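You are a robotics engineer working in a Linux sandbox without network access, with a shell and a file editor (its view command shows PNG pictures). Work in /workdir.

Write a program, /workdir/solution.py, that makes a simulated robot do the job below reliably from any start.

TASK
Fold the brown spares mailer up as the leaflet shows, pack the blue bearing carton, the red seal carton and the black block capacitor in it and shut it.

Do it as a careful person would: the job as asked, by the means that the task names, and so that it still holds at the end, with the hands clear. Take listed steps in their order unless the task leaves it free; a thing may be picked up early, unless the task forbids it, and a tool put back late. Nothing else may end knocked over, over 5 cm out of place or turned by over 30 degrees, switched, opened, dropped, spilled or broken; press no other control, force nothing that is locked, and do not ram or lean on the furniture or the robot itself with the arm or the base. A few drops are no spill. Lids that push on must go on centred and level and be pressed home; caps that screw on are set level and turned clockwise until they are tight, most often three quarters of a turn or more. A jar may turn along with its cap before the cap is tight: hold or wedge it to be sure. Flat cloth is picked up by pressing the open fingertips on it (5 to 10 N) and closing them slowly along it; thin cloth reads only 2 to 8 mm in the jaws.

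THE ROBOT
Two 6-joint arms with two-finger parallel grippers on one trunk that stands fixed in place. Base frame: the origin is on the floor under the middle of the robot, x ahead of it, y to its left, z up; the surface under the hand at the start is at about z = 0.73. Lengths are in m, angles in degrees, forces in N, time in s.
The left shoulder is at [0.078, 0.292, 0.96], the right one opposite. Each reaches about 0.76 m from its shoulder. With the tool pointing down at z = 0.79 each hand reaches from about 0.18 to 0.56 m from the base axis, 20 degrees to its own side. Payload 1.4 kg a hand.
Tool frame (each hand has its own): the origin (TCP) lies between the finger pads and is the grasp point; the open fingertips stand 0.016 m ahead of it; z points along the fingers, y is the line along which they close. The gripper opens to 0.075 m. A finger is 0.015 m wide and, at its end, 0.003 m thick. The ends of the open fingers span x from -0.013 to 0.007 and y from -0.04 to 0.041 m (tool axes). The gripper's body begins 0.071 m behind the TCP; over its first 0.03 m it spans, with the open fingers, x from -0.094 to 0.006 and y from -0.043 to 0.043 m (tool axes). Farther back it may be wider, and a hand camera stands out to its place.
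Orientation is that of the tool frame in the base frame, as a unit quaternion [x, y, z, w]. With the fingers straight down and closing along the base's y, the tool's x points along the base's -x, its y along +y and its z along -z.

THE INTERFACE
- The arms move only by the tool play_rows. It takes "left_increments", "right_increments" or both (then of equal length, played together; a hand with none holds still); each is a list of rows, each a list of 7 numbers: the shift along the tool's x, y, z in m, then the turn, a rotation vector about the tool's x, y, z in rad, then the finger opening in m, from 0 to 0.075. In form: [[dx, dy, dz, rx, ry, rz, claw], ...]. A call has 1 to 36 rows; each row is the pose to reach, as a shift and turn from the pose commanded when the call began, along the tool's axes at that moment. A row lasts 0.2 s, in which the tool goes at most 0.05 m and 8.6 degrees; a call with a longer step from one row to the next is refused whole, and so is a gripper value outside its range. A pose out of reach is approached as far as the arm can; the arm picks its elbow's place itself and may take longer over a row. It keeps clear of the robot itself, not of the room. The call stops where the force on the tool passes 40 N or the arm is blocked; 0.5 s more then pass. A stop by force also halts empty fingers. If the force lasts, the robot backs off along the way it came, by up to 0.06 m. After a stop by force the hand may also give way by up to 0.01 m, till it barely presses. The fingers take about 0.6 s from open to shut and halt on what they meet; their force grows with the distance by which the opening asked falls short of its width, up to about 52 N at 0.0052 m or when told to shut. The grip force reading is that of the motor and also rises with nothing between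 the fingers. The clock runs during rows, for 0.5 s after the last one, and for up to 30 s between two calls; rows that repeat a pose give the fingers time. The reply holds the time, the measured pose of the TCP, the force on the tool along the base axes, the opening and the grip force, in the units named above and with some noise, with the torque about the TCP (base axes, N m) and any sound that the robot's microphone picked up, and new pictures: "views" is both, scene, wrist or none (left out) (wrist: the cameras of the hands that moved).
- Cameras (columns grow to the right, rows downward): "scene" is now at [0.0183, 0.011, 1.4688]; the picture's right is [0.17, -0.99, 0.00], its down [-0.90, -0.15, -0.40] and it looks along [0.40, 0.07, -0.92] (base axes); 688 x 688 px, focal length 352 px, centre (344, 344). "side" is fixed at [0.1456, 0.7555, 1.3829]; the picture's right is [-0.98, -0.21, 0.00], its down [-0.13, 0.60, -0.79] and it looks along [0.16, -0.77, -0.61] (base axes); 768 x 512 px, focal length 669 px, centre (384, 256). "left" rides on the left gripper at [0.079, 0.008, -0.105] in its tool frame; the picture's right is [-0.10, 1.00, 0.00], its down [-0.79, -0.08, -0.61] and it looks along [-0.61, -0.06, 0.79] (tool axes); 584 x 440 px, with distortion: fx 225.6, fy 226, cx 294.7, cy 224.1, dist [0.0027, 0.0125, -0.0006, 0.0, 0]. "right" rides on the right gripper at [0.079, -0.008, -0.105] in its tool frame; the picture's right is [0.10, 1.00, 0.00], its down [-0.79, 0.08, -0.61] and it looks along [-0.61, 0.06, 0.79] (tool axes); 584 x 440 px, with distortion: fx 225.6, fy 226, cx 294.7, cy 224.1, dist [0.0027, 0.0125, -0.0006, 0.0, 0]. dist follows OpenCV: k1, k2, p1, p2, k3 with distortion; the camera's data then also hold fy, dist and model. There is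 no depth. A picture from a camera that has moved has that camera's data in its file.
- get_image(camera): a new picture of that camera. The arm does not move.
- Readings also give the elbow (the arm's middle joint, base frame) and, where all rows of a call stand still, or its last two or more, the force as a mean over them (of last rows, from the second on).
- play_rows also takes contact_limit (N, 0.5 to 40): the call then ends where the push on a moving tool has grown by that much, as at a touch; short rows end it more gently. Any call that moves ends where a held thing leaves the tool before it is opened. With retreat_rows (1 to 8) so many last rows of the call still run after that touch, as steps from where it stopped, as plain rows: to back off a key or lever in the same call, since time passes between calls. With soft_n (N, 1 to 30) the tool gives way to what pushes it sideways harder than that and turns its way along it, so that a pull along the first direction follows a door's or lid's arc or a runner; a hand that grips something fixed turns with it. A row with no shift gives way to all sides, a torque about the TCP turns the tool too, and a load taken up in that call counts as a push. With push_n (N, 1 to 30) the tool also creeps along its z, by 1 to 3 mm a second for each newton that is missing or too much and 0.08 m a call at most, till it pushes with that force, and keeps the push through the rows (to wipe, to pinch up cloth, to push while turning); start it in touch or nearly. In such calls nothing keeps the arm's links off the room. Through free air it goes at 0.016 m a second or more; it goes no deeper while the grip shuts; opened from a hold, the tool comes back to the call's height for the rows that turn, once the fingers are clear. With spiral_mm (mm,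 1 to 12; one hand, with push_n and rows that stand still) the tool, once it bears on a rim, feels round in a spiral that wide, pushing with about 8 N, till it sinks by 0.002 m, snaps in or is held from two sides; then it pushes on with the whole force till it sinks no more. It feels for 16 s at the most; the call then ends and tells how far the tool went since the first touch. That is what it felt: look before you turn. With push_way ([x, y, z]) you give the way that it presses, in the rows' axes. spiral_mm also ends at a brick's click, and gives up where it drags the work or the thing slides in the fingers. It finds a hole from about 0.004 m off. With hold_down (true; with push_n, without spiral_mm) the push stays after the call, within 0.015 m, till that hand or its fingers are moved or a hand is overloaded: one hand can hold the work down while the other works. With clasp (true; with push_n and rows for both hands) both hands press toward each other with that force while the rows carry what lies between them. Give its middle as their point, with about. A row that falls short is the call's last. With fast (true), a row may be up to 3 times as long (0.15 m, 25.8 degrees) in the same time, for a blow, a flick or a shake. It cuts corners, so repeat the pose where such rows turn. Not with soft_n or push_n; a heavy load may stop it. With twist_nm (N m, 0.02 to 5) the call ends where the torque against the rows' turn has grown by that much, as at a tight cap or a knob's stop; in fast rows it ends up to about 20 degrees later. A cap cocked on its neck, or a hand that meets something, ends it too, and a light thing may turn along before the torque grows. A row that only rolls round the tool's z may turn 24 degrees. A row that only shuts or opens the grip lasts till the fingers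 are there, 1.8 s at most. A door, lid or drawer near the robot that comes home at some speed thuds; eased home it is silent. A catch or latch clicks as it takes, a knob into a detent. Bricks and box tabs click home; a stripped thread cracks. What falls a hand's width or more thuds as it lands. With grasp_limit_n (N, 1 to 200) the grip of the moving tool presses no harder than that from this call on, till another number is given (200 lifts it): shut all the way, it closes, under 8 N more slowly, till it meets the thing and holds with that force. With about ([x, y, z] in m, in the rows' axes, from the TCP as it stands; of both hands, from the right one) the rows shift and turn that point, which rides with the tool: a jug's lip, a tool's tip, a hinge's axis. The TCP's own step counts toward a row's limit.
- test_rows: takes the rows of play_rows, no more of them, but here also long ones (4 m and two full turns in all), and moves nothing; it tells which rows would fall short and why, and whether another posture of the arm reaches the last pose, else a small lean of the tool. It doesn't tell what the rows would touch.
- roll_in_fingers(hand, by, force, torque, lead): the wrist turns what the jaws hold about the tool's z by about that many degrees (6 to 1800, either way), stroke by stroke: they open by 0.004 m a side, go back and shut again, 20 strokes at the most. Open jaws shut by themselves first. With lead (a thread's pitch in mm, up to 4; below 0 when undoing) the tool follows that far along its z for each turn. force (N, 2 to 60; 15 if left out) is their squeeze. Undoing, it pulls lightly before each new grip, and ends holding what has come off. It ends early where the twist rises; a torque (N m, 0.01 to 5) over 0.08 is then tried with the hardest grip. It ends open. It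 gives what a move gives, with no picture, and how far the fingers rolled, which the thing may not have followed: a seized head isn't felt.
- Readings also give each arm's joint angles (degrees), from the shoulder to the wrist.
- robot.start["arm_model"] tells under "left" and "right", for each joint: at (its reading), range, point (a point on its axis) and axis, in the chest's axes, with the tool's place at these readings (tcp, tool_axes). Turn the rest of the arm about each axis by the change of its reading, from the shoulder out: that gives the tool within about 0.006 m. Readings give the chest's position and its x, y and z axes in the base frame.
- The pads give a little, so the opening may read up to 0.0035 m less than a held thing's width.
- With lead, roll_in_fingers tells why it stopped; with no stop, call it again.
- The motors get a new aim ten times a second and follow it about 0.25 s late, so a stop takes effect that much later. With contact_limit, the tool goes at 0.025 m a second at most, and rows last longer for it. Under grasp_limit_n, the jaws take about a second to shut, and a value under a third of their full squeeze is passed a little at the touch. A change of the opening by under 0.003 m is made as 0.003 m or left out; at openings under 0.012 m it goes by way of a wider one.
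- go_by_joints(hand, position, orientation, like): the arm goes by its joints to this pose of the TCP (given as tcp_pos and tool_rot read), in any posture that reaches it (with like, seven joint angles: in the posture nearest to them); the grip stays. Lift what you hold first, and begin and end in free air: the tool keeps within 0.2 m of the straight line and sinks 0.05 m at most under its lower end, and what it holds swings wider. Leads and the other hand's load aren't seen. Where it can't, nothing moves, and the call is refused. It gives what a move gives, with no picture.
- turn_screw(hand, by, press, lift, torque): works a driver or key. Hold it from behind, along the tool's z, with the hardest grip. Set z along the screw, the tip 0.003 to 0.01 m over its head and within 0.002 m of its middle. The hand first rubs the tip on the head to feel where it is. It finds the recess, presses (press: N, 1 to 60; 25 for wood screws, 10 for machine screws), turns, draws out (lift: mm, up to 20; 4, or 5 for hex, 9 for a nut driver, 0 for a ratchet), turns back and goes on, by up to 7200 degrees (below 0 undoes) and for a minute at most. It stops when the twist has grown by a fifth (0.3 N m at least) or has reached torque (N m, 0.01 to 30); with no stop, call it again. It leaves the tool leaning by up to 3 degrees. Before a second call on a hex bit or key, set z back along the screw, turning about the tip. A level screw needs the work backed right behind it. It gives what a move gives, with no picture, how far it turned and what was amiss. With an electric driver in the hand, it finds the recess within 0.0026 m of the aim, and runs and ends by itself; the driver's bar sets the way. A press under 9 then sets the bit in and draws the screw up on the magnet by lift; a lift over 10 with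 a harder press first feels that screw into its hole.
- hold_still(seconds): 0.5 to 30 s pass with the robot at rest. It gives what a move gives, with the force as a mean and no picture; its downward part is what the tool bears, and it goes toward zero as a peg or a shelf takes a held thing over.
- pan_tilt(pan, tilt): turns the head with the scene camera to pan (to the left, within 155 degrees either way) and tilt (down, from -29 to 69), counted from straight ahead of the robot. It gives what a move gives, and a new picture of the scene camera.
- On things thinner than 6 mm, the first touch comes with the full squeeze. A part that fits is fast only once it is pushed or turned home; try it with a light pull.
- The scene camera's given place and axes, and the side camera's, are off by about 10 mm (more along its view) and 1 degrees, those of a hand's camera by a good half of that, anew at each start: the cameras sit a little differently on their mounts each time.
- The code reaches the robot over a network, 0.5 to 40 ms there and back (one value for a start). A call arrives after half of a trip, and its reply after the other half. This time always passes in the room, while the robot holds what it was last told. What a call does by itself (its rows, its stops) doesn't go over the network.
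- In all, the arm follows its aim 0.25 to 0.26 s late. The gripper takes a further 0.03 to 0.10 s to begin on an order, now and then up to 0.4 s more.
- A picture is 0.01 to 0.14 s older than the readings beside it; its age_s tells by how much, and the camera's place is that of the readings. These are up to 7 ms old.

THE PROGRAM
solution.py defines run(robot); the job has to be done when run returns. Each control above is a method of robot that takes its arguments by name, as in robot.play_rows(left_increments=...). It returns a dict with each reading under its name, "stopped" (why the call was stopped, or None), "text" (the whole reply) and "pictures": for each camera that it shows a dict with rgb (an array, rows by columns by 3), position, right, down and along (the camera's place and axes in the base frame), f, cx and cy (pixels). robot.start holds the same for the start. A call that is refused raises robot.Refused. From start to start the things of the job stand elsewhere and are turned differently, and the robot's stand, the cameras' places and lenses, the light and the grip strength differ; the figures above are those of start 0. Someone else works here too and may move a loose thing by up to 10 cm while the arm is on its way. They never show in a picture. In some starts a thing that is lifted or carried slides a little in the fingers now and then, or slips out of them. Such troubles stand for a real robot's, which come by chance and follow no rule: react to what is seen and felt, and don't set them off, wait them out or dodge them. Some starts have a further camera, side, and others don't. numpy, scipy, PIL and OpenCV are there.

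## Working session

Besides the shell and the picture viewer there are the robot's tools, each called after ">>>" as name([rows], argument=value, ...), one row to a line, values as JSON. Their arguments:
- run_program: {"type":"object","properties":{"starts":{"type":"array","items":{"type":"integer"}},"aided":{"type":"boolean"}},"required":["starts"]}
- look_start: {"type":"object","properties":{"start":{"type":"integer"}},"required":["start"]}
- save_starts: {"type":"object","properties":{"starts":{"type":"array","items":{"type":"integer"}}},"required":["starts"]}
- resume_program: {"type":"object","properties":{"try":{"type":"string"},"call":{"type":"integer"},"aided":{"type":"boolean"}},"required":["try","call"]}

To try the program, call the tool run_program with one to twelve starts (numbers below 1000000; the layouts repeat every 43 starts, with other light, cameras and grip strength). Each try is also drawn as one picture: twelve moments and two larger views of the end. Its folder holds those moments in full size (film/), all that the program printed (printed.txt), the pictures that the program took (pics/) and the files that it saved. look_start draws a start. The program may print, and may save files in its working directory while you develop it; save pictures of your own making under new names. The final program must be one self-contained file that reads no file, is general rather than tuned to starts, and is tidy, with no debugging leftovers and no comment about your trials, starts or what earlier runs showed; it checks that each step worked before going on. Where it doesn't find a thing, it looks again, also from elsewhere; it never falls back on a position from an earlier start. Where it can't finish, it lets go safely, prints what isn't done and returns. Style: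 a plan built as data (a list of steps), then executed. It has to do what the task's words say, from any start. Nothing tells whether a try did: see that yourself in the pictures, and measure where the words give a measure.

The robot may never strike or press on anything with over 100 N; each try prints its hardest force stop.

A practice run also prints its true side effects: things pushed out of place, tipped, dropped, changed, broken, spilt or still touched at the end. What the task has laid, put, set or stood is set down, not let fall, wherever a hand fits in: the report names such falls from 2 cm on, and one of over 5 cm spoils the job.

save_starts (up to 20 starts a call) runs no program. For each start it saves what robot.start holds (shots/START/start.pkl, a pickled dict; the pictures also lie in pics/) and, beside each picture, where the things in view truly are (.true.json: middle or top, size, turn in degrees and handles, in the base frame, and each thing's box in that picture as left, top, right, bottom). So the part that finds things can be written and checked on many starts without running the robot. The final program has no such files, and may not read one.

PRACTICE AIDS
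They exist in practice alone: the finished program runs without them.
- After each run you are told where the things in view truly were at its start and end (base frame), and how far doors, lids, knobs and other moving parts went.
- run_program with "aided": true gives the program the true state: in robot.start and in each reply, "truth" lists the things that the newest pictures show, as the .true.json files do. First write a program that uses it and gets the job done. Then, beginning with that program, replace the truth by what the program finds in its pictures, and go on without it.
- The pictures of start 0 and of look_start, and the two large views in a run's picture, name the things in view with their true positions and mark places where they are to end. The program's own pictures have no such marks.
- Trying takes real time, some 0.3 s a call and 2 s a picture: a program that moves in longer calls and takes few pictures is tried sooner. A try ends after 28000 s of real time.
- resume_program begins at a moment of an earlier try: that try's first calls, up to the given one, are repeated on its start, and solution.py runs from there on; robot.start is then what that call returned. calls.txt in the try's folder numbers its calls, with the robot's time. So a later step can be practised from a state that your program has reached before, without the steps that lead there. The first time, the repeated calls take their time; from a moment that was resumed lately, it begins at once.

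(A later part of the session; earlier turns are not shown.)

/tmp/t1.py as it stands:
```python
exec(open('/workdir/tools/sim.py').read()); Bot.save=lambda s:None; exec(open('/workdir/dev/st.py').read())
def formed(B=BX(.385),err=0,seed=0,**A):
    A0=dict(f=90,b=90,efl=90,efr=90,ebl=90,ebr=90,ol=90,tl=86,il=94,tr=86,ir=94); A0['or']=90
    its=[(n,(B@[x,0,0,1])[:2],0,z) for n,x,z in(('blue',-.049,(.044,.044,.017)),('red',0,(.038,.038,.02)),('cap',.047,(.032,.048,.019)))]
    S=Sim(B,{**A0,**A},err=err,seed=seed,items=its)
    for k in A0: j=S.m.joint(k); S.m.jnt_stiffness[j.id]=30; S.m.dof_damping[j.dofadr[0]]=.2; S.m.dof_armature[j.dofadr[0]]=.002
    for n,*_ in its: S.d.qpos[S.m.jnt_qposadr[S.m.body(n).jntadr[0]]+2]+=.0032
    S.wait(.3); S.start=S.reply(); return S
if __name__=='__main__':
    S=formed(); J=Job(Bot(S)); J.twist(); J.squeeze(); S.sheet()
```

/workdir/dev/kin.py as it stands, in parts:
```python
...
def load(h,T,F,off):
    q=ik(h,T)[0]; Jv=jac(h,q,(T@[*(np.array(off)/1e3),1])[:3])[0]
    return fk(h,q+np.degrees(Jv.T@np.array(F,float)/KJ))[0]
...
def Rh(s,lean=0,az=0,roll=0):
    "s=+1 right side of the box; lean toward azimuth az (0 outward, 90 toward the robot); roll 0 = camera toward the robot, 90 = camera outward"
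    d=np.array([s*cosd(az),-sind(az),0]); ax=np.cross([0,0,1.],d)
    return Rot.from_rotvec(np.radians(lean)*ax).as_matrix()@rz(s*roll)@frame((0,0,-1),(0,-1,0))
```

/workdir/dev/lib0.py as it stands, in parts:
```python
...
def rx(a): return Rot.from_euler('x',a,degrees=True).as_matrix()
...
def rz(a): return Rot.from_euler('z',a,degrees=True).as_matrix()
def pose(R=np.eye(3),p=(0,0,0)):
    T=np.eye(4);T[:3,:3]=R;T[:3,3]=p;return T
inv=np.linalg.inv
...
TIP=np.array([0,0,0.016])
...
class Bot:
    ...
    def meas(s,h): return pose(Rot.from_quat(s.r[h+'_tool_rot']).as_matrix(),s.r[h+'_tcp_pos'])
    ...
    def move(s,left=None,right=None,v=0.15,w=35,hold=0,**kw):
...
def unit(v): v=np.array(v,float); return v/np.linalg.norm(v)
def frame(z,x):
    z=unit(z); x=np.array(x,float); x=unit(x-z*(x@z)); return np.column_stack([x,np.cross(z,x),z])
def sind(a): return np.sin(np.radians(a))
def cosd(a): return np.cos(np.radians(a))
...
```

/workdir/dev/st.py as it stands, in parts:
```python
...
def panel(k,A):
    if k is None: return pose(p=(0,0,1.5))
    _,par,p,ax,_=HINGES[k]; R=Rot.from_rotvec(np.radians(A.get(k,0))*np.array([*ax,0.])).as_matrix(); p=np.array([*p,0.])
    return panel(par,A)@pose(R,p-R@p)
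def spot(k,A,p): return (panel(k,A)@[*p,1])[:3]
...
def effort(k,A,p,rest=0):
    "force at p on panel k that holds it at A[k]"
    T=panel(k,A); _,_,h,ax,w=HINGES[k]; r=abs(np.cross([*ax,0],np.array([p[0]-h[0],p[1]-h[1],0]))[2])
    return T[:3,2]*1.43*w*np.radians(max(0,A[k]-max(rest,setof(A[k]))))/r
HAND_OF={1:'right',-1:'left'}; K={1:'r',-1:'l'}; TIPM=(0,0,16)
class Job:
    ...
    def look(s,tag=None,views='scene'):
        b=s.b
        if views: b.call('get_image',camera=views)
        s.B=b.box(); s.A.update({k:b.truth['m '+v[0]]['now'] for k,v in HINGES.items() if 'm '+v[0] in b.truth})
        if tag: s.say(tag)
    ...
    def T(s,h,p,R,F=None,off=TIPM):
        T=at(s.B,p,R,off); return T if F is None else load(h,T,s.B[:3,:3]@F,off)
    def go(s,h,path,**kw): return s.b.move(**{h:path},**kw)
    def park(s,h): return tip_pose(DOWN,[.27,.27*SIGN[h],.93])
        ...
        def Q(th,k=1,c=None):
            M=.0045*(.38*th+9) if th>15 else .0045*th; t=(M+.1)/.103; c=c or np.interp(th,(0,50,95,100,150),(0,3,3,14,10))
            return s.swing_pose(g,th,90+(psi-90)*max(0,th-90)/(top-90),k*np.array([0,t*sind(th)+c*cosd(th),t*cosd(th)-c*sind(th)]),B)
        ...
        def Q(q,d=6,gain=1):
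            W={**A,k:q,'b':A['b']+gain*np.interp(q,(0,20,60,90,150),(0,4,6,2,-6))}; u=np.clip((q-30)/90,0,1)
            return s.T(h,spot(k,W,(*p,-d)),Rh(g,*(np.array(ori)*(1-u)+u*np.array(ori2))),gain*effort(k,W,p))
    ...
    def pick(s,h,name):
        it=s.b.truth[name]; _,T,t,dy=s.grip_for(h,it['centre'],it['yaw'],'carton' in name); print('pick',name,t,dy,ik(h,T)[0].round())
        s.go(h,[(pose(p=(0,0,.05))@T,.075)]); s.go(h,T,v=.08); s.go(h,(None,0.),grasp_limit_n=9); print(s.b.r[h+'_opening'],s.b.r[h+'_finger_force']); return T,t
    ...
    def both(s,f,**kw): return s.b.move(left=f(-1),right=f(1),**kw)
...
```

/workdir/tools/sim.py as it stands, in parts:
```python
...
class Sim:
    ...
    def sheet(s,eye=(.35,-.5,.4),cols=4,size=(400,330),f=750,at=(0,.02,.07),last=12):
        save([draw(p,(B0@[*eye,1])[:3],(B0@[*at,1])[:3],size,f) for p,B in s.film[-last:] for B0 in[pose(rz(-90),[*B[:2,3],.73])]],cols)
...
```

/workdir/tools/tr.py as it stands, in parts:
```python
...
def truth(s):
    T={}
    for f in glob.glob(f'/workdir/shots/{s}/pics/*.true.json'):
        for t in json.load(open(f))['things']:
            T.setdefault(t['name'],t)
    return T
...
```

```bash
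cd /workdir && cat >> dev/st.py <<'E'
    def wing_grip(s,g,a,lid=0,d=30,u=62,phi=50,back=0,F=0):
        P=panel('w'+K[g],{'b':90,'lid':lid,'w'+K[g]:a}); Q=rx(max(0,-3-lid))@P[:3,:3]; z=Q@[-g*sind(phi),-cosd(phi),0]; x=Q@[g*cosd(phi),-sind(phi),0]
        return s.T(HAND_OF[g],(P@[g*(82.2+d),114.5+u,0,1])[:3]-back*z,frame(z,x),(0,0,-F))
    def twist(s,top=80,end=3):
        L=s.A['lid']+s.A['b']-90
        s.both(lambda g:[(s.wing_grip(g,0,L,back=90),.04),s.wing_grip(g,0,L)]); s.look('at wings'); s.both(lambda g:(None,0.),grasp_limit_n=200); s.look('wings held')
        s.both(lambda g:[s.wing_grip(g,top*u,L+(end-L)*u,F=2) for u in (.25,.5,.75,1)],hold=1); s.look('twisted')
        s.both(lambda g:[s.wing_grip(g,top*.58,0)]); s.both(lambda g:(None,.025)); s.both(lambda g:s.wing_grip(g,top*.58,0,back=60)); s.look('wings rest')
    def wing_push(s,g,a,lid,u=66,d=40,off=4,ori=(50,25,30)):
        A={'b':90,'lid':lid,'w'+K[g]:a}; return s.T(HAND_OF[g],spot('w'+K[g],A,(g*(82.2+d),114.5+u,-off)),Rh(g,*ori),effort('w'+K[g],A,(g*(82.2+d),180),43))
    def wings_in(s,a=100,top=50):
        L=s.A['lid']+s.A['b']-90
        s.both(lambda g:[(s.wing_push(g,25,L,u=110,d=80,off=20),0),s.wing_push(g,30,L,off=14)]); s.look('behind')
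        s.both(lambda g:[s.wing_push(g,q,L) for q in (55,78,a)],v=.06); s.look('pushed')
        for q in (15,30,top): s.both(lambda g:[s.wing_push(g,a,q,u=66-q*.08,d=40-q*.1)],v=.05); s.look(f'lid {q}')
        s.both(lambda g:[s.wing_push(g,90,top,off=40),s.park(HAND_OF[g])]); s.look('wings in')
    def tuck_pose(s,g,lid,tuck,op,tilt,r=42,x=10,lean=0,off=1.5,F=None):
        "front fingertip on the tuck's outer face"
        p=spot('tuck',{'b':90,'lid':lid,'tuck':tuck},(g*x,214+r,-off))
        return (s.T(HAND_OF[g],p,rx(tilt)@Rh(g,lean,0,90),F,(0,g*op*500+g*1,16)),op)
    def tuck_in(s,g):
        h=HAND_OF[g]; L=s.A['lid']+s.A['b']-90; t=s.A['tuck']
        s.go(h,[s.tuck_pose(g,L,t,.075,10,off=50),s.tuck_pose(g,L,t,.075,10,off=10)]); s.look('over tuck')
        for q,op,tl,r in((75,.07,5,40),(95,.06,-3,38),(110,.05,-10,36),(122,.042,-15,34)): s.go(h,s.tuck_pose(g,50,q,op,tl,r),v=.05); s.look(f'tuck {q}')
        for L,q,op,tl,r in((58,120,.042,-20,32),(66,116,.044,-20,30)): s.go(h,s.tuck_pose(g,L,q,op,tl,r),v=.05); s.look(f'lid {L}')
        s.go(h,(s.tuck_pose(g,66,100,.06,-15,26,off=4))); s.go(h,pose(p=(0,0,.07))@s.b.cmd[h]); s.look('off')
    def press(s,g,F=12):
        h=HAND_OF[g]; P=lambda L,off=3,F=0:s.T(h,spot('lid',{'b':90,'lid':L},(0,196,-off)),Rh(g,0,0,90),(0,0,-F))
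        s.go(h,[(P(60,30),0),P(66)]); s.go(h,[P(78,F=3),P(90,F=F)],v=.04,hold=2); s.look('pressed'); s.go(h,[P(90,50),s.park(h)]); s.look('shut')
E
cat > /tmp/t3.py <<'E'
exec(open('/tmp/t1.py').read().split('if __name__')[0])
S=formed(lid=-18,tuck=51); J=Job(Bot(S)); J.twist(); J.wings_in(); J.tuck_in(1); J.press(1); S.sheet(last=16)
E
python3 /tmp/t3.py 2>&1 | sed 's/f=90 b=90//; s/e[fb][lr]=9. //g; s/[oti][lr]=[89]. //g'
```

```text
3 at wings  lid=-18 tuck=51 | 0.388 0.002 0.731 -88 0 | l[-108   72  124][0 0 0] r[116  64 124][1 1 1] 
5 wings held  lid=-3 tuck=51 | 0.404 0.003 0.731 -90 0 | l[-109   54  126][-2  3  3] r[116  55 126][ 0 -1  4] L.fm0|wl:121 L.fm1|wl:25 L.fp0|wl:114 L.fp1|wl:15 R.fm0|wr:92 R.fp0|wr:83
7 twisted  lid=4 tuck=51 wl=77 wr=82 | 0.403 0.001 0.731 -88 0 | l[-88  23 125][-2 -1  3] r[ 87  16 124][4 0 3] L.fm0|wl:108 L.fm1|tuck:26 L.fm1|wl:10 L.fp0|wl:119 L.fp1|wl:17 R.fm0|wr:108 R.fp0|wr:133 R.fp1|tuck:19
11 wings rest  lid=-6 tuck=51 wl=39 wr=42 | 0.403 0.003 0.731 -85 0 | l[-132    4  165][ 0 -1  0] r[136 -10 165][1 1 1] L.fm0|wl:157 L.fm1|tuck:16 L.fm1|wl:19 L.fp0|wl:160 L.fp1|wl:19 R.fm0|wr:112 R.fp0|wr:135 R.fp1|tuck:12
13 behind  lid=-6 tuck=51 wl=39 wr=42 | 0.406 0.005 0.731 -84 0 | l[-121   49  131][ 0  0 -1] r[126  45 131][ 0 -1  1] 
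15 pushed  lid=-5 tuck=51 wl=99 wr=103 | 0.404 0.003 0.731 -83 0 | l[-83  24 134][-4 -1 -1] r[ 79  21 134][3 0 0] L.fm0|wl:4 R.fp0|wr:3
17 lid 15  lid=11 tuck=51 wl=103 wr=103 | 0.401 0.002 0.731 -83 0 | l[-80   4 118][-4  1  1] r[ 79   3 118][ 3 -1  0] L.fm0|wl:4 R.fp0|wr:3
19 lid 30  lid=20 tuck=51 wl=103 wr=104 | 0.396 0.001 0.731 -82 0 | l[-79  -3 103][-4  0  0] r[ 79  -6 103][2 0 2] L.fm0|wl:4 R.fp0|wr:3
21 lid 50  lid=33 tuck=51 wl=102 wr=104 | 0.393 -0.0 0.731 -81 0 | l[-79 -11  81][-3  0  0] r[ 78 -14  81][3 0 1] L.fm0|wl:3 R.fp0|wr:3
23 wings in  lid=14 tuck=51 wl=54 wr=54 | 0.394 0.002 0.731 -80 0 | l[-285  -76  200][ 0  0 -1] r[ 246 -169  200][-1 -1  0] L.fm0|wl:3 R.fp0|wr:3
  >> right hand out of reach row 15 (array([ 44.4139,  60.7805,  13.76  ,  97.183 ,  95.6321, -55.994 ]), np.float64(0.5196080274391375))
STOP None [('right hand out of reach', 'row 15 (array([ 44.4139,  60.7805,  13.76  ,  97.183 ,  95.6321, -55.994 ]), np.float64(0.5196080274391375))')]
  >> right hand out of reach row 15 (array([ 44.4139,  60.7805,  13.76  ,  97.183 ,  95.6321, -55.994 ]), np.float64(0.5196080274391375))
25 over tuck  lid=14 tuck=51 wl=54 wr=54 | 0.397 0.004 0.731 -78 0 | l[-286  -69  200][0 1 1] r[ 28  31 229][0 0 0] 
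27 tuck 75  lid=19 tuck=51 wl=53 wr=53 | 0.38 0.007 0.731 -80 0 | l[-278  -63  200][1 0 0] r[ 17   1 112][0 1 2] R.fm0|lid:4
29 tuck 95  lid=5 tuck=61 wl=54 wr=54 | 0.35 0.007 0.731 -81 0 | l[-272  -38  200][0 1 0] r[ 16  20 100][3 2 4] R.fm0|lid:13 R.fp3|tuck:8 R.plate|tuck:4
31 tuck 110  lid=-4 tuck=69 wl=54 wr=54 | 0.336 0.009 0.731 -83 0 | l[-267  -34  200][0 0 0] r[15 28 99][ 5  4 15] R.fm0|lid:12 R.fm1|lid:16 R.fm2|lid:22 R.fp3|tuck:39 R.plate|tuck:8
33 tuck 122 f=90 b=91 lid=-7 tuck=69 wl=54 wr=54 | 0.331 0.011 0.731 -85 0 | l[-263  -38  200][0 0 0] r[ 14  30 101][ 7 10 20] R.fm0|lid:15 R.fm1|lid:22 R.fm2|lid:27 R.fp3|tuck:60 R.plate|tuck:15
STOP force []
35 lid 58  tuck=70 wl=54 wr=54 | 0.319 0.011 0.739 -86 9 | l[-262  -31  200][1 0 0] r[ 15  42 100][ 0 -1  1] R.fm0|lid:14 R.fm1|lid:23 R.fm2|lid:32 R.fp3|tuck:59 R.plate|tuck:19
STOP force []
37 lid 66  tuck=70 wl=54 wr=54 | 0.307 0.011 0.74 -87 10 | l[-261  -23  200][0 1 0] r[ 14  43 100][-2  0  1] R.fm0|lid:2 R.fm1|lid:21 R.fm2|lid:44 R.fp3|tuck:55 R.plate|tuck:39
40 off  lid=6 tuck=51 wl=54 wr=54 | 0.254 0.011 0.737 -87 6 | l[-258   30  200][-1  0  0] r[ 14  32 143][ 1 -1  0] R.fm0|lid:10 R.fm1|lid:19 R.fm2|lid:32 R.fm3|lid:7 R.fp1|tuck:1 R.fp3|tuck:53 R.plate|tuck:28
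STOP force []
43 pressed  lid=22 wl=52 wr=52 | 0.199 0.004 0.744 -88 14 | l[-263   80  200][ 0  0 -1] r[  9  58 132][ 1 -2  9] R.fm0|lid:58 R.fm0|tuck:3 R.fm1|lid:62 R.fm1|tuck:18 R.fm2|tuck:9 R.fm3|tuck:8 R.fp0|lid:38 R.fp1|lid:13 R.fp1|tuck:79 R.fp2|tuck:22 R.fp3|tuck:70 R.plate|tuck:88
45 shut  wl=54 wr=54 | 0.293 -0.221 0.798 179 4 | l[  32 -491  200][ 0  0 -1] r[ 20  50 200][ 1  0 -1] R.fm0|lid:31 R.fm1|lid:22 R.fm1|tuck:12 R.fm2|tuck:11 R.fm3|tuck:12 R.fp0|lid:21 R.fp1|lid:19 R.fp1|tuck:11 R.fp2|tuck:12 R.fp3|tuck:14 R.plate|tuck:28
```

```bash
cd /workdir && cat >> dev/st.py <<'E'
    def vee(s,g,d,f,op,lid=0,u=44,phi=70,F=0):
        "front finger's pad d outward of the wing's hinge and f before the lid"
        P=panel('lid',{'b':90,'lid':lid})
        return (s.T(HAND_OF[g],(P@[g*(82.2+d),114.5+u,f,1])[:3],rx(max(lid,3))@Rh(g,phi,0,90),(0,0,-F),(0,g*op*500,16)),op)
    def squeeze(s,top=45):
        L=s.A['lid']+s.A['b']-90
        s.both(lambda g:[s.vee(g,70,10,.04,L,54),s.vee(g,36,10,.04,L,52)]); s.look('behind wings')
        s.both(lambda g:[s.vee(g,d,f,op,L,u) for d,f,op,u in((20,24,.04,50),(0,26,.03,46),(-13,20,.024,44),(-22,12,.016,44),(-24,7,.011,44))],v=.05); s.look('pushed')
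        s.both(lambda g:(None,0.)); print(s.b.r['left_opening'],s.b.r['right_opening']); s.look('squeezed')
        s.both(lambda g:[s.vee(g,-24,3,0.,a,F=3) for a in np.linspace(L,top,5)[1:]],v=.06); s.look('lid forward')
    def let_wing(s,g,L=45):
        s.go(HAND_OF[g],[s.vee(g,-18,16,.026,L),s.vee(g,0,18,.032,L,50),s.vee(g,60,18,.032,L,60)],v=.06); s.go(HAND_OF[g],s.park(HAND_OF[g])); s.look('wing free')
    def tuck_in(s,g,L=45):
        h=HAND_OF[g]
        s.go(h,[s.tuck_pose(g,L,0,.075,25,off=50),s.tuck_pose(g,L,0,.075,25,off=10)]); s.look('over tuck')
        for q,op,tl,r in((40,.075,18,42),(75,.07,5,40),(95,.06,-3,38),(108,.05,-8,36)): s.go(h,s.tuck_pose(g,L,q,op,tl,r),v=.06); s.look(f'tuck {q}')
        s.let_wing(-g,L)
        for L,q,op,tl,r in((48,124,.04,-15,34),(58,122,.04,-20,32),(66,118,.042,-20,30)): s.go(h,s.tuck_pose(g,L,q,op,tl,r),v=.05); s.look(f'lid {L}')
        P=lambda L,tl,F:(s.T(h,spot('lid',{'b':90,'lid':L},(g*10,176,-2)),rx(tl)@Rh(g,0,0,90),(0,0,-F),(0,-g*38.5,16)),.075)
        s.go(h,[P(67,-12,1),P(78,-5,4),P(88,0,7)],v=.04); s.look('down'); s.go(h,pose(p=(0,0,.05))@s.b.cmd[h]); s.look('off')
    def press(s,g,F=14):
        h=HAND_OF[g]; P=lambda L,off=1.5,F=0:s.T(h,spot('lid',{'b':90,'lid':L},(0,200,-off)),Rh(g,0,0,90),(0,0,-F))
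        s.go(h,[(P(75,25),0),P(80)]); s.go(h,P(90,F=F),v=.04,hold=2); s.look('pressed'); s.go(h,[P(90,50),s.park(h)]); s.look('shut')
    def wall_pose(s,g,up=0,F=0): return s.T(HAND_OF[g],(g*90,-8,38+up),rx(25)@Rh(g,0),(0,0,-F))
    def take_wall(s,g):
        h=HAND_OF[g]; s.go(h,[(s.wall_pose(g,60),.036),s.wall_pose(g)]); s.go(h,(None,0.),grasp_limit_n=200)
    def leave_wall(s,g):
        h=HAND_OF[g]; s.go(h,(None,.03)); s.go(h,[s.b.cmd[h]@pose(p=(0,0,-.1)),s.park(h)])
    def turn(s,g,yaw,x=.385,y=0):
        h=HAND_OF[g]; B=pose(rz(yaw),(x,y,.73)); T=s.b.meas(h); U=pose(p=(0,0,.003)); s.go(h,[U@T,U@B@inv(s.B)@T,B@inv(s.B)@T],v=.1); s.leave_wall(g); s.look('turned')
    def pack(s,g,name,x):
        h=HAND_OF[g]; T,t=s.pick(h,name)
        if t:
            c=(T@[*TIP,1])[:3]; o=np.array([.06,-.3*g,c[2]]); D=pose(p=unit(c-o)*(.42-np.linalg.norm(c-o)))@T
            s.go(h,[pose(p=(0,0,.012))@T,pose(p=(0,0,.012))@D,D]); s.go(h,(None,.075)); s.go(h,[pose(p=(0,0,.06))@D,s.park(h)]); s.look(); T,t=s.pick(h,name)
        R=Rh(g,0,0,90); w=s.b.r[h+'_opening']
        s.go(h,[pose(p=(0,0,.1))@T,s.T(h,(g*170,-20,100),R),s.T(h,(x,-12,100),R),s.T(h,(x,-2,70),R)]); s.go(h,s.T(h,(x,-2,6),R),v=.06); s.look('in')
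        s.go(h,(None,w+.008)); s.go(h,[s.T(h,(x,-2,70),R),s.T(h,(x,-15,100),R),s.T(h,(g*170,-30,110),R),s.park(h)]); s.look('out')
        it=s.b.truth.get(name); print(it and ((inv(s.B)@[*it['centre'],1])[:3]*1e3).round(), it and (it['yaw'],it['tilt']))
E
cat > /tmp/t3.py <<'E'
exec(open('/tmp/t1.py').read().split('if __name__')[0])
S=formed(); J=Job(Bot(S)); J.take_wall(1); J.turn(1,-55); J.take_wall(-1); J.turn(-1,-125); J.take_wall(1); J.turn(1,-90);  J.twist(); J.squeeze(); J.let_wing(-1); J.tuck_in(-1); J.press(-1); S.sheet(last=16)
E
python3 /tmp/t3.py 2>&1 | sed 's/f=90 b=90//; s/e[fb][lr]=9. //g; s/[oti][lr]=[89]. //g' | cut -c1-260
```

```text
7 turned  | 0.388 0.003 0.731 -54 0 | l[-263   58  220][ 0 -1  1] r[ 151 -256  200][0 0 0] R.fm0|or:37 R.fm1|or:29 R.fp0|ir:35 R.fp1|ir:29
STOP force []
13 turned  | 0.451 -0.024 0.731 -72 0 | l[-335  -81  197][ 0  0 -1] r[ 178 -248  200][-1 -1  1] L.fm0|tl:92 L.fm3|tuck:8 L.fp0|tl:3 L.fp3|tuck:2 L.plate|tuck:2
19 turned  | 0.389 -0.0 0.731 -89 0 | l[-272 -114  197][-1  0  0] r[ 268 -124  200][-1  1  1] R.fm0|or:38 R.fm1|or:29 R.fp0|ir:36 R.fp1|ir:30
21 at wings  | 0.391 0.001 0.731 -88 0 | l[-110   52  125][ 0  0 -1] r[114  48 127][0 0 1] 
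23 wings held  | 0.389 0.001 0.731 -89 0 | l[-112   52  123][ 0  0 -1] r[111  51 129][ 0 -2  2] L.fm0|wl:47 L.fm1|wl:51 L.fp0|wl:45 L.fp1|wl:52 R.fm0|wr:99 R.fp0|wr:112
25 twisted  lid=6 wl=79 wr=79 | 0.39 0.001 0.731 -89 0 | l[-88  15 119][-4  0 -2] r[ 88  17 124][7 1 4] L.fm0|wl:126 L.fm1|wl:66 L.fp0|wl:144 L.fp1|wl:51 R.fm0|wr:113 R.fp0|wr:114
29 wings rest  wl=41 wr=41 | 0.391 0.002 0.731 -88 0 | l[-133   -1  163][0 1 0] r[135  -6 165][1 1 0] L.fm0|wl:108 L.fm1|wl:15 L.fp0|wl:118 L.fp1|wl:18 R.fm0|wr:136 R.fp0|wr:113
31 behind wings  wl=41 wr=41 | 0.394 0.004 0.731 -87 0 | l[-115   61  116][0 0 0] r[121  56 117][ 0 -1  1] 
33 pushed  lid=14 wl=158 wr=152 | 0.394 0.005 0.74 -87 10 | l[-65  56 103][-10   0   3] r[ 69  56 105][12  2  2] L.fm0|wl:10 L.fp0|lid:13 L.fp0|wl:1 L.fp1|lid:2 R.fm0|lid:16 R.fp0|wr:12
0.0023 0.0021
35 squeezed  lid=7 wl=180 wr=180 | 0.394 0.006 0.734 -87 3 | l[-62  53 104][-13  -1   3] r[ 68  53 106][12 -1  2] L.fm0|lid:35 L.fm0|wl:13 L.fm1|lid:13 L.fm1|wl:13 L.fp0|lid:19 L.fp0|wl:12 L.fp1|lid:16 L.fp1|wl:10 R.fm0|lid:40 R.fm0|wr:25 R.fm1|lid:12 R.fm1|wr
37 lid forward  lid=53 wl=180 wr=180 | 0.391 0.008 0.736 -87 6 | l[-62  29  91][-14   1   6] r[68 27 93][15 -2  4] L.fm0|lid:27 L.fm0|wl:14 L.fm1|lid:14 L.fm1|wl:14 L.fp0|lid:20 L.fp0|wl:12 L.fp1|lid:17 L.fp1|wl:10 R.fm0|lid:43 R.fm0|wr:26 R.fm1|lid:9 R.fm1|wr
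40 wing free  lid=46 wl=94 wr=180 | 0.394 0.014 0.731 -87 0 | l[-261 -110  197][-1  0  0] r[68 21 94][0 1 3] L.fm0|wl:8 L.fp0|lid:5 L.fp0|wl:3 L.fp1|lid:4 L.fp1|wl:2 R.fm0|lid:55 R.fm0|wr:32 R.fm1|lid:13 R.fm1|wr:7 R.fp0|lid:55 R.fp0|wr:36 R.fp1|lid:11 R.fp1|w
42 over tuck  lid=45 wl=94 wr=180 | 0.391 0.015 0.731 -87 0 | l[ -9  -3 186][-1  2  0] r[68 22 94][ 1 -1  3] R.fm0|lid:61 R.fm0|wr:34 R.fp0|lid:70 R.fp0|wr:36
44 tuck 40  lid=46 tuck=36 wl=94 wr=180 | 0.388 0.016 0.731 -86 0 | l[ -9 -18 153][ 1 -1  1] r[68 21 93][-2  0  2] L.fm0|tuck:3 R.fm0|lid:50 R.fm0|wr:32 R.fp0|lid:54 R.fp0|wr:37
46 tuck 75  lid=46 tuck=71 wl=94 wr=180 | 0.389 0.015 0.731 -87 0 | l[-10 -21 120][ 0 -1  3] r[67 23 93][ 1 -1  1] L.fm0|tuck:4 R.fm0|lid:56 R.fm0|wr:38 R.fp0|lid:86 R.fp0|wr:41
48 tuck 95  lid=50 tuck=81 wl=94 wr=180 | 0.388 0.014 0.734 -87 4 | l[-11 -17 109][ 1 -3  7] r[68 26 93][ 1  0 -1] L.fm0|tuck:4 L.fp0|lid:9 R.fm0|lid:47 R.fm0|wr:34 R.fp0|lid:45 R.fp0|wr:37
50 tuck 108  lid=58 tuck=89 wl=94 wr=178 | 0.382 0.013 0.741 -87 12 | l[-11  -4 108][ 1  0 14] r[68 33 91][2 0 1] L.fm0|tuck:7 L.fp0|lid:16 R.fm0|lid:50 R.fm0|wr:24 R.fp0|lid:46 R.fp0|wr:28
53 wing free  lid=62 tuck=56 wl=94 wr=94 | 0.403 0.029 0.731 -88 0 | l[  2 -29 100][0 0 2] r[ 294 -143  200][ 1 -1  0] L.fm0|tuck:5 L.fp0|lid:10 R.fm0|lid:8 R.fm0|wr:1 R.fp0|wr:10
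55 lid 48  lid=69 tuck=50 wl=94 wr=94 | 0.416 0.038 0.731 -89 0 | l[ -4 -27  94][1 0 1] r[ 305 -151  200][0 1 0] L.fm0|tuck:5 L.fp0|lid:3
  >> left hand out of reach row 2 (array([ 36.0682,  70.6986,  32.6655,  92.6187,  77.8598, -54.5393]), np.float64(0.5092930052225316))
STOP None [('left hand out of reach', 'row 2 (array([ 36.0682,  70.6986,  32.6655,  92.6187,  77.8598, -54.5393]), np.float64(0.5092930052225316))')]
  >> left hand out of reach row 2 (array([ 36.0682,  70.6986,  32.6655,  92.6187,  77.8598, -54.5393]), np.float64(0.5092930052225316))
57 lid 58  lid=74 tuck=49 wl=94 wr=94 | 0.417 0.043 0.731 -89 0 | l[ -4 -22  87][-3 -1  4] r[ 310 -152  200][ 0  0 -1] L.fm0|tuck:3 L.fp0|lid:4
59 lid 66 f=90 b=91 lid=86 tuck=48 wl=114 wr=94 | 0.417 0.057 0.731 -90 0 | l[ -5 -23  78][-2  1 11] r[ 327 -147  200][-1  0  0] L.fp0|lid:23
61 down f=90 b=91 lid=86 tuck=44 wl=94 wr=94 | 0.414 0.068 0.731 -90 0 | l[ -3 -38  67][-2  0  9] r[ 338 -144  200][1 0 0] L.fp0|lid:18
63 off  lid=54 tuck=53 wl=94 wr=94 | 0.408 0.064 0.731 -90 0 | l[  2 -41 109][1 1 0] r[ 334 -138  200][0 0 0] L.fm0|tuck:1 L.fp0|lid:6
66 pressed  lid=88 tuck=24 wl=94 wr=106 | 0.426 0.068 0.731 -90 0 | l[  5 -49  68][ 1 -2 24] r[ 338 -156  200][-1  1  0] L.fm0|lid:4 L.fm0|tuck:6 L.fp0|lid:21
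68 shut  lid=48 tuck=46 wl=94 wr=94 | 0.432 0.072 0.731 -90 0 | l[-197 -158  190][ 0 -1  1] r[ 342 -162  200][-1 -1  0] L.fm0|lid:8 L.fm0|tuck:5 L.fp0|lid:18 L.fp0|tuck:1
```

```bash
cd /workdir && cat >> dev/st.py <<'E'
    def squeeze(s,top=45):
        L=s.A['lid']+s.A['b']-90
        s.both(lambda g:[s.vee(g,70,10,.04,L,54),s.vee(g,36,10,.04,L,52)]); s.look('behind wings')
        s.both(lambda g:[s.vee(g,d,f,op,L,u) for d,f,op,u in((20,24,.04,50),(0,26,.034,46),(-14,20,.028,44),(-27,14,.021,44))],v=.05); s.look('pushed')
        s.both(lambda g:[s.vee(g,-26,4,.006,L),s.vee(g,-25,3,0.,L)],v=.03,hold=2); print(s.b.r['left_opening'],s.b.r['right_opening']); s.look('squeezed')
        s.both(lambda g:[s.vee(g,-24,3,0.,a,F=4) for a in np.linspace(L,top,5)[1:]],v=.06); s.look('lid forward')
    def vgrip(s,g,lid,tuck,tilt,r=38,op=None,x=10,off=1.5,ff=0):
        A={'b':90,'lid':lid,'tuck':tuck}; p=spot('tuck',A,(g*x,214+r,-off)); P=panel('lid',A); n=P[:3,2]; q=spot('lid',A,(0,200,-1.5)); e=rx(tilt)@[0,1,0]
        op=op or ((q-p)@n)/(e@n)/1e3
        return (s.T(HAND_OF[g],p,rx(tilt)@Rh(g,0,0,90),ff*effort('tuck',A,(0,214+r)),(0,g*op*500,16)),op)
    def tuck_in(s,g,L=45):
        h=HAND_OF[g]
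        s.go(h,[s.vgrip(g,L,0,25,42,.075,off=50),s.vgrip(g,L,0,25,42,.075,off=10)]); s.look('over tuck')
        s.go(h,[s.vgrip(g,L,q,tl,40,.075,ff=1) for q,tl in((20,22),(45,15),(70,8),(88,3))],v=.06); s.look('tuck 88')
        s.go(h,s.vgrip(g,L,100,-2,38),v=.04); s.look('vee')
        s.let_wing(-g,L)
        for L,q,tl in((46,126,-12),(56,124,-17),(66,120,-17)): s.go(h,s.vgrip(g,L,q,tl,37),v=.05); s.look(f'lid {L}')
        P=lambda L,tl,F:(s.T(h,spot('lid',{'b':90,'lid':L},(g*10,176,-2)),rx(tl)@Rh(g,0,0,90),(0,0,-F),(0,-g*38.5,16)),.075)
        s.go(h,[P(67,-12,1),P(78,-5,4),P(88,0,7)],v=.04); s.look('down'); s.go(h,pose(p=(0,0,.05))@s.b.cmd[h]); s.look('off')
    def take_wall(s,g):
        h=HAND_OF[g]; s.go(h,[(s.T(h,(g*130,-70,140),rx(25)@Rh(g,0)),.036),s.wall_pose(g)@pose(p=(0,0,-.055)),s.wall_pose(g)]); s.go(h,(None,0.),grasp_limit_n=200)
    def leave_wall(s,g):
        h=HAND_OF[g]; s.go(h,(None,.03)); s.go(h,[s.b.cmd[h]@pose(p=(0,0,-.11)),s.park(h)])
    def turn(s,g,yaw,x=.385,y=0):
        h=HAND_OF[g]; B=pose(rz(yaw),(x,y,.73)); T=s.b.meas(h); U=pose(p=(0,0,.003)); s.go(h,[U@T,U@B@inv(s.B)@T,B@inv(s.B)@T],v=.1); s.leave_wall(g); s.look('turned')
E
cat > /tmp/t3.py <<'E'
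exec(open('/tmp/t1.py').read().split('if __name__')[0])
S=formed(); J=Job(Bot(S)); J.take_wall(1); J.turn(1,-58); J.take_wall(-1); J.turn(-1,-122); J.take_wall(1); J.turn(1,-90);  J.twist(); J.squeeze(); J.let_wing(-1); J.tuck_in(-1); J.press(-1); S.sheet(last=16)
E
python3 /tmp/t3.py 2>&1 | sed 's/f=90 b=90//; s/e[fb][lr]=9. //g; s/[oti][lr]=[89]. //g' | cut -c1-220
```

```text
7 turned  | 0.388 0.003 0.731 -57 0 | l[-266   44  220][ 0 -1  1] r[ 164 -247  200][0 0 0] R.fm0|or:36 R.fm1|or:29 R.fp0|ir:34 R.fp1|ir:30
13 turned  | 0.387 0.0 0.731 -121 0 | l[-171 -239  200][ 0  0 -1] r[292  39 200][ 0 -1  1] L.fm0|il:36 L.fm1|il:30 L.fp0|ol:37 L.fp1|ol:30
19 turned  | 0.392 0.001 0.731 -88 0 | l[-273 -113  200][-1  0  0] r[ 267 -131  200][-1  1  1] R.fm0|or:38 R.fm1|or:29 R.fp0|ir:36 R.fp1|ir:30
21 at wings  | 0.394 0.003 0.731 -87 0 | l[-109   51  127][ 0  0 -1] r[115  48 127][0 0 1] 
23 wings held  lid=5 | 0.385 0.005 0.736 -88 6 | l[-109   58  127][-1  0  1] r[116  57 128][ 0 -2  0] L.fm0|wl:155 L.fp0|wl:161 R.fm0|wr:134 R.fp0|wr:137
25 twisted  lid=7 wl=76 wr=82 | 0.386 0.004 0.731 -85 0 | l[-88  21 123][ 1 -1  2] r[ 86  12 123][6 1 9] L.fm0|wl:129 L.fp0|wl:127 R.fm0|wr:113 R.fp0|wr:105
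29 wings rest  wl=39 wr=42 | 0.387 0.007 0.731 -82 0 | l[-131    3  166][0 1 0] r[137 -11 165][1 1 0] L.fm0|wl:102 L.fm1|wl:22 L.fp0|wl:101 L.fp1|wl:12 R.fm0|wr:90 R.fp0|wr:88
31 behind wings  wl=39 wr=42 | 0.389 0.008 0.731 -81 0 | l[-116   61  118][0 0 0] r[120  57 117][ 0 -1  1] 
33 pushed  lid=6 wl=148 wr=139 | 0.393 0.012 0.734 -80 4 | l[-55  45 105][-6 -1  1] r[ 66  44 105][7 1 0] L.fm0|wl:6 L.fp0|lid:8 L.fp1|lid:1 R.fm0|lid:10 R.fm1|lid:6 R.fp0|wr:7
0.0025 0.0024
35 squeezed  lid=3 wl=180 wr=180 | 0.392 0.017 0.731 -80 0 | l[-54  49 106][-3  0 -1] r[ 65  50 106][ 2 -1  1] L.fm0|lid:21 L.fm0|wl:18 L.fm1|lid:22 L.fm1|wl:17 L.fp0|lid:24 L.fp0|wl:17 L.fp1|lid:22 L.fp1|wl:18 R.fm0|lid
37 lid forward  lid=47 wl=180 wr=179 | 0.387 0.021 0.732 -80 2 | l[-54  24  93][-2  0  6] r[64 23 93][ 1 -2  4] L.fm0|lid:22 L.fm0|wl:14 L.fm1|lid:25 L.fm1|wl:12 L.fp0|lid:26 L.fp0|wl:11 L.fp1|lid:24 L.fp1|wl:12 R.fm0|li
40 wing free  lid=45 wl=94 wr=179 | 0.388 0.023 0.731 -80 0 | l[-263  -73  200][-1  0  0] r[65 21 94][ 1 -1  4] L.fm0|wl:6 L.fm1|wl:1 L.fp0|lid:10 L.fp1|lid:1 L.fp1|wl:1 R.fm0|lid:28 R.fm0|wr:13 R.fm1|lid:18 R.fm1|wr:13 
42 over tuck  lid=45 wl=94 wr=179 | 0.387 0.023 0.731 -80 0 | l[-10  -7 187][0 2 0] r[65 22 94][ 0 -1  4] R.fm0|lid:28 R.fm0|wr:10 R.fm1|lid:18 R.fm1|wr:10 R.fp0|lid:26 R.fp0|wr:13 R.fp1|lid:19 R.fp1|wr:9
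44 tuck 88  lid=48 tuck=87 wl=94 wr=180 | 0.385 0.022 0.733 -80 3 | l[-11  -7 111][ 0 -2  2] r[65 25 93][1 0 2] L.fm0|tuck:4 R.fm0|lid:29 R.fm0|wr:10 R.fm1|lid:17 R.fm1|wr:10 R.fp0|lid:25 R.fp0|wr:12 R.fp1|lid:22 R.fp1|w
46 vee  lid=48 tuck=85 wl=94 wr=179 | 0.386 0.022 0.732 -80 2 | l[-11 -18 108][ 0 -3  7] r[64 24 93][0 0 3] L.fm0|tuck:4 L.fp0|lid:9 R.fm0|lid:24 R.fm0|wr:13 R.fm1|lid:17 R.fm1|wr:13 R.fp0|lid:18 R.fp0|wr:13 R.fp1|lid:20
49 wing free  lid=57 tuck=57 wl=94 wr=94 | 0.4 0.036 0.731 -81 0 | l[ -2 -33 105][0 0 2] r[ 281 -176  200][1 0 0] L.fm0|tuck:4 L.fp0|lid:7 R.fm0|lid:5 R.fm0|wr:2 R.fp0|wr:9
51 lid 46  lid=65 tuck=51 wl=94 wr=94 | 0.42 0.048 0.731 -82 0 | l[ -5 -24  94][-1  0  2] r[ 294 -193  200][0 0 0] L.fm0|tuck:3 L.fp0|lid:3
  >> left hand out of reach row 4 (array([ 33.0472,  71.3099,  31.6413,  89.2197,  79.5346, -49.8707]), np.float64(0.5100301003306235))
STOP None [('left hand out of reach', 'row 4 (array([ 33.0472,  71.3099,  31.6413,  89.2197,  79.5346, -49.8707]), np.float64(0.5100301003306235))')]
  >> left hand out of reach row 4 (array([ 33.0472,  71.3099,  31.6413,  89.2197,  79.5346, -49.8707]), np.float64(0.5100301003306235))
53 lid 56  lid=74 tuck=46 wl=94 wr=94 | 0.428 0.063 0.731 -81 0 | l[ -6 -10  83][-2  0  6] r[ 304 -208  200][ 0 -1  0] L.fm0|tuck:2 L.fp0|lid:8
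STOP force []
55 lid 66  lid=84 tuck=46 wl=93 wr=93 | 0.481 0.131 0.731 -77 0 | l[-7 -7 73][-5  2  8] r[ 343 -296  200][0 1 0] L.fp0|lid:68
  >> left hand out of reach row 1 (array([ 27.6315,  69.9315,  35.1611,  94.1755,  88.995 , -51.129 ]), np.float64(0.5073266855351766))
STOP None [('left hand out of reach', 'row 1 (array([ 27.6315,  69.9315,  35.1611,  94.1755,  88.995 , -51.129 ]), np.float64(0.5073266855351766))')]
  >> left hand out of reach row 1 (array([ 27.6315,  69.9315,  35.1611,  94.1755,  88.995 , -51.129 ]), np.float64(0.5073266855351766))
57 down  lid=84 tuck=46 wl=93 wr=92 | 0.484 0.131 0.731 -76 0 | l[-8 -7 73][-2  0  8] r[ 337 -305  200][ 0  0 -1] L.fp0|lid:14
  >> left hand out of reach row 1 (array([ 27.8217,  78.6477,  13.76  , 107.4286,  91.0365, -50.9052]), np.float64(0.5197600043471982))
STOP None [('left hand out of reach', 'row 1 (array([ 27.8217,  78.6477,  13.76  , 107.4286,  91.0365, -50.9052]), np.float64(0.5197600043471982))')]
  >> left hand out of reach row 1 (array([ 27.8217,  78.6477,  13.76  , 107.4286,  91.0365, -50.9052]), np.float64(0.5197600043471982))
59 off  lid=84 tuck=46 wl=92 wr=93 | 0.484 0.131 0.731 -75 0 | l[-8 -6 73][-4  2  8] r[ 332 -310  200][-1  0  0] L.fp0|lid:16
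62 pressed  lid=77 tuck=62 wl=94 wr=95 | 0.473 0.134 0.731 -74 0 | l[ -5 -66  68][-1 -1  2] r[ 332 -306  200][0 0 0] L.fm0|lid:2 L.fm0|tuck:1 L.fp0|lid:7 L.fp0|tuck:4
64 shut  lid=47 tuck=46 wl=94 wr=94 | 0.475 0.135 0.731 -74 0 | l[-191 -171  233][-1 -1 -1] r[ 333 -309  200][1 0 1] L.fp0|tuck:2
```

```bash
cd /workdir && cat >> dev/st.py <<'E'
    def see(s,tag=None): B=s.B; s.look(tag); s.B=B
    def squeeze(s,top=45):
        L=s.A['lid']+s.A['b']-90
        s.both(lambda g:[s.vee(g,70,10,.04,L,54),s.vee(g,36,10,.04,L,52)]); s.see('behind wings')
        s.both(lambda g:[s.vee(g,d,f,op,L,u) for d,f,op,u in((20,24,.04,50),(0,26,.034,46),(-14,20,.028,44),(-27,14,.021,44))],v=.05); s.see('pushed')
        s.both(lambda g:[s.vee(g,-26,4,.006,L),s.vee(g,-25,3,0.,L)],v=.03,hold=2); print(s.b.r['left_opening'],s.b.r['right_opening']); s.see('squeezed')
        s.B=pose(rz(-90),(.385,0,.73)); s.both(lambda g:[s.vee(g,-24,3,0.,a,F=4) for a in np.linspace(L,top,5)[1:]],v=.06); s.see('lid forward')
    def let_wing(s,g,L=45):
        s.go(HAND_OF[g],[s.vee(g,-18,16,.026,L),s.vee(g,0,18,.032,L,50),s.vee(g,60,18,.032,L,60)],v=.06); s.go(HAND_OF[g],s.park(HAND_OF[g])); s.see('wing free')
    def tuck_in(s,g,L=45):
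        h=HAND_OF[g]; o=HAND_OF[-g]; H=s.b.cmd[o]
        s.go(h,[s.vgrip(g,L,0,25,42,.075,off=50),s.vgrip(g,L,0,25,42,.075,off=10)]); s.see('over tuck')
        S=((20,22,.075),(45,15,.075),(70,8,.075),(90,2,.075),(105,-4,.068),(118,-10,.058))
        s.b.move(**{h:[s.vgrip(g,L,q,tl,40,op,ff=1) for q,tl,op in S],o:[load(o,H,s.B[:3,:3]@(effort('tuck',{'b':90,'lid':L,'tuck':q},(0,254))*[0,-.7,0]),TIPM) for q,*_ in S]},v=.06); s.see('tuck 118')
        s.b.move(**{h:s.vgrip(g,L,124,-12,39),o:H},v=.04); s.see('vee')
        s.let_wing(-g,L)
        for L,q,tl in((56,124,-17),(66,120,-17)): s.go(h,s.vgrip(g,L,q,tl,37),v=.05); s.see(f'lid {L}')
        P=lambda L,tl,F:(s.T(h,spot('lid',{'b':90,'lid':L},(g*10,176,-2)),rx(tl)@Rh(g,0,0,90),(0,0,-F),(0,-g*38.5,16)),.075)
        s.go(h,[P(67,-12,1),P(78,-5,4),P(88,0,7)],v=.04); s.see('down'); s.go(h,pose(p=(0,0,.05))@s.b.cmd[h]); s.look('off')
E
cat > /tmp/t3.py <<'E'
exec(open('/tmp/t1.py').read().split('if __name__')[0])
S=formed(); J=Job(Bot(S)); J.twist(); J.squeeze(); J.let_wing(-1); J.tuck_in(-1); J.press(-1); S.sheet(last=12)
E
python3 /tmp/t3.py 2>&1 | sed 's/f=90 b=90//; s/e[fb][lr]=9. //g; s/[oti][lr]=[89]. //g' | cut -c1-200 | tail -14
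```

```text
28 vee  lid=50 tuck=112 wl=94 wr=180 | 0.376 0.008 0.735 -90 5 | l[-3  3 96][ 0 -2  6] r[65 27 94][0 0 2] L.fm0|tuck:6 L.fp0|lid:9 R.fm0|lid:27 R.fm0|wr:13 R.fm1|lid:18 R.fm1|wr:13 R.fp0|lid:24 R.fp0|
31 wing free  lid=52 tuck=99 wl=94 wr=94 | 0.394 0.015 0.731 -89 0 | l[ -3 -10  96][-2  0  6] r[ 282 -129  200][ 0 -1  1] L.fm0|tuck:6 L.fp0|lid:10 R.fm0|lid:11 R.fm0|wr:2 R.fm1|lid:2 R.fm1|wr:2 R.fp0
  >> left hand out of reach row 2 (array([ 40.693 ,  71.273 ,  30.9157,  89.5557,  80.0719, -50.3307]), np.float64(0.510527744240651))
STOP None [('left hand out of reach', 'row 2 (array([ 40.693 ,  71.273 ,  30.9157,  89.5557,  80.0719, -50.3307]), np.float64(0.510527744240651))')]
  >> left hand out of reach row 2 (array([ 40.693 ,  71.273 ,  30.9157,  89.5557,  80.0719, -50.3307]), np.float64(0.510527744240651))
33 lid 56  lid=67 tuck=66 wl=94 wr=94 | 0.401 0.018 0.731 -89 0 | l[ -2 -13  87][-2  0  3] r[ 285 -136  200][ 0  2 -1] L.fm0|tuck:4 L.fp0|lid:7
  >> left hand out of reach row 7 (array([ 36.658 ,  80.0558,  22.773 ,  89.0202,  79.4917, -55.0211]), np.float64(0.5147046359013969))
STOP None [('left hand out of reach', 'row 7 (array([ 36.658 ,  80.0558,  22.773 ,  89.0202,  79.4917, -55.0211]), np.float64(0.5147046359013969))')]
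  >> left hand out of reach row 7 (array([ 36.658 ,  80.0558,  22.773 ,  89.0202,  79.4917, -55.0211]), np.float64(0.5147046359013969))
35 lid 66 f=90 b=91 lid=85 tuck=54 wl=93 wr=94 | 0.429 0.089 0.731 -86 0 | l[ -4 -11  78][-10   4  26] r[ 347 -184  200][-1 -1  1] L.fm0|tuck:2 L.fp0|lid:47
37 down f=91 b=91 lid=86 tuck=57 wl=92 wr=93 | 0.368 -0.02 0.731 -94 0 | l[  5 -17  66][-12   1  34] r[256 -80 200][-1  0  0] L.fm0|tuck:11 L.fp0|lid:48
39 off  lid=57 tuck=67 wl=94 wr=94 | 0.361 -0.034 0.731 -95 0 | l[  9 -26 100][0 1 1] r[243 -70 200][0 1 0] L.fm0|tuck:6 L.fp0|lid:24
42 pressed f=91 b=91 lid=87 tuck=42 wl=94 wr=98 | 0.378 -0.052 0.731 -89 0 | l[ 34 -50  71][-7  1 22] r[ 216 -112  200][ 1 -1  0] L.fm0|lid:9 L.fm0|tuck:6 L.fp0|lid:23
44 shut  lid=47 tuck=63 wl=94 wr=94 | 0.382 -0.049 0.731 -90 0 | l[-286 -104  105][ 0  0 -2] r[ 221 -112  200][ 1  0 -1] L.fm0|lid:6 L.fm0|tuck:2 L.fp0|lid:19 L.fp0|tuck:3
```

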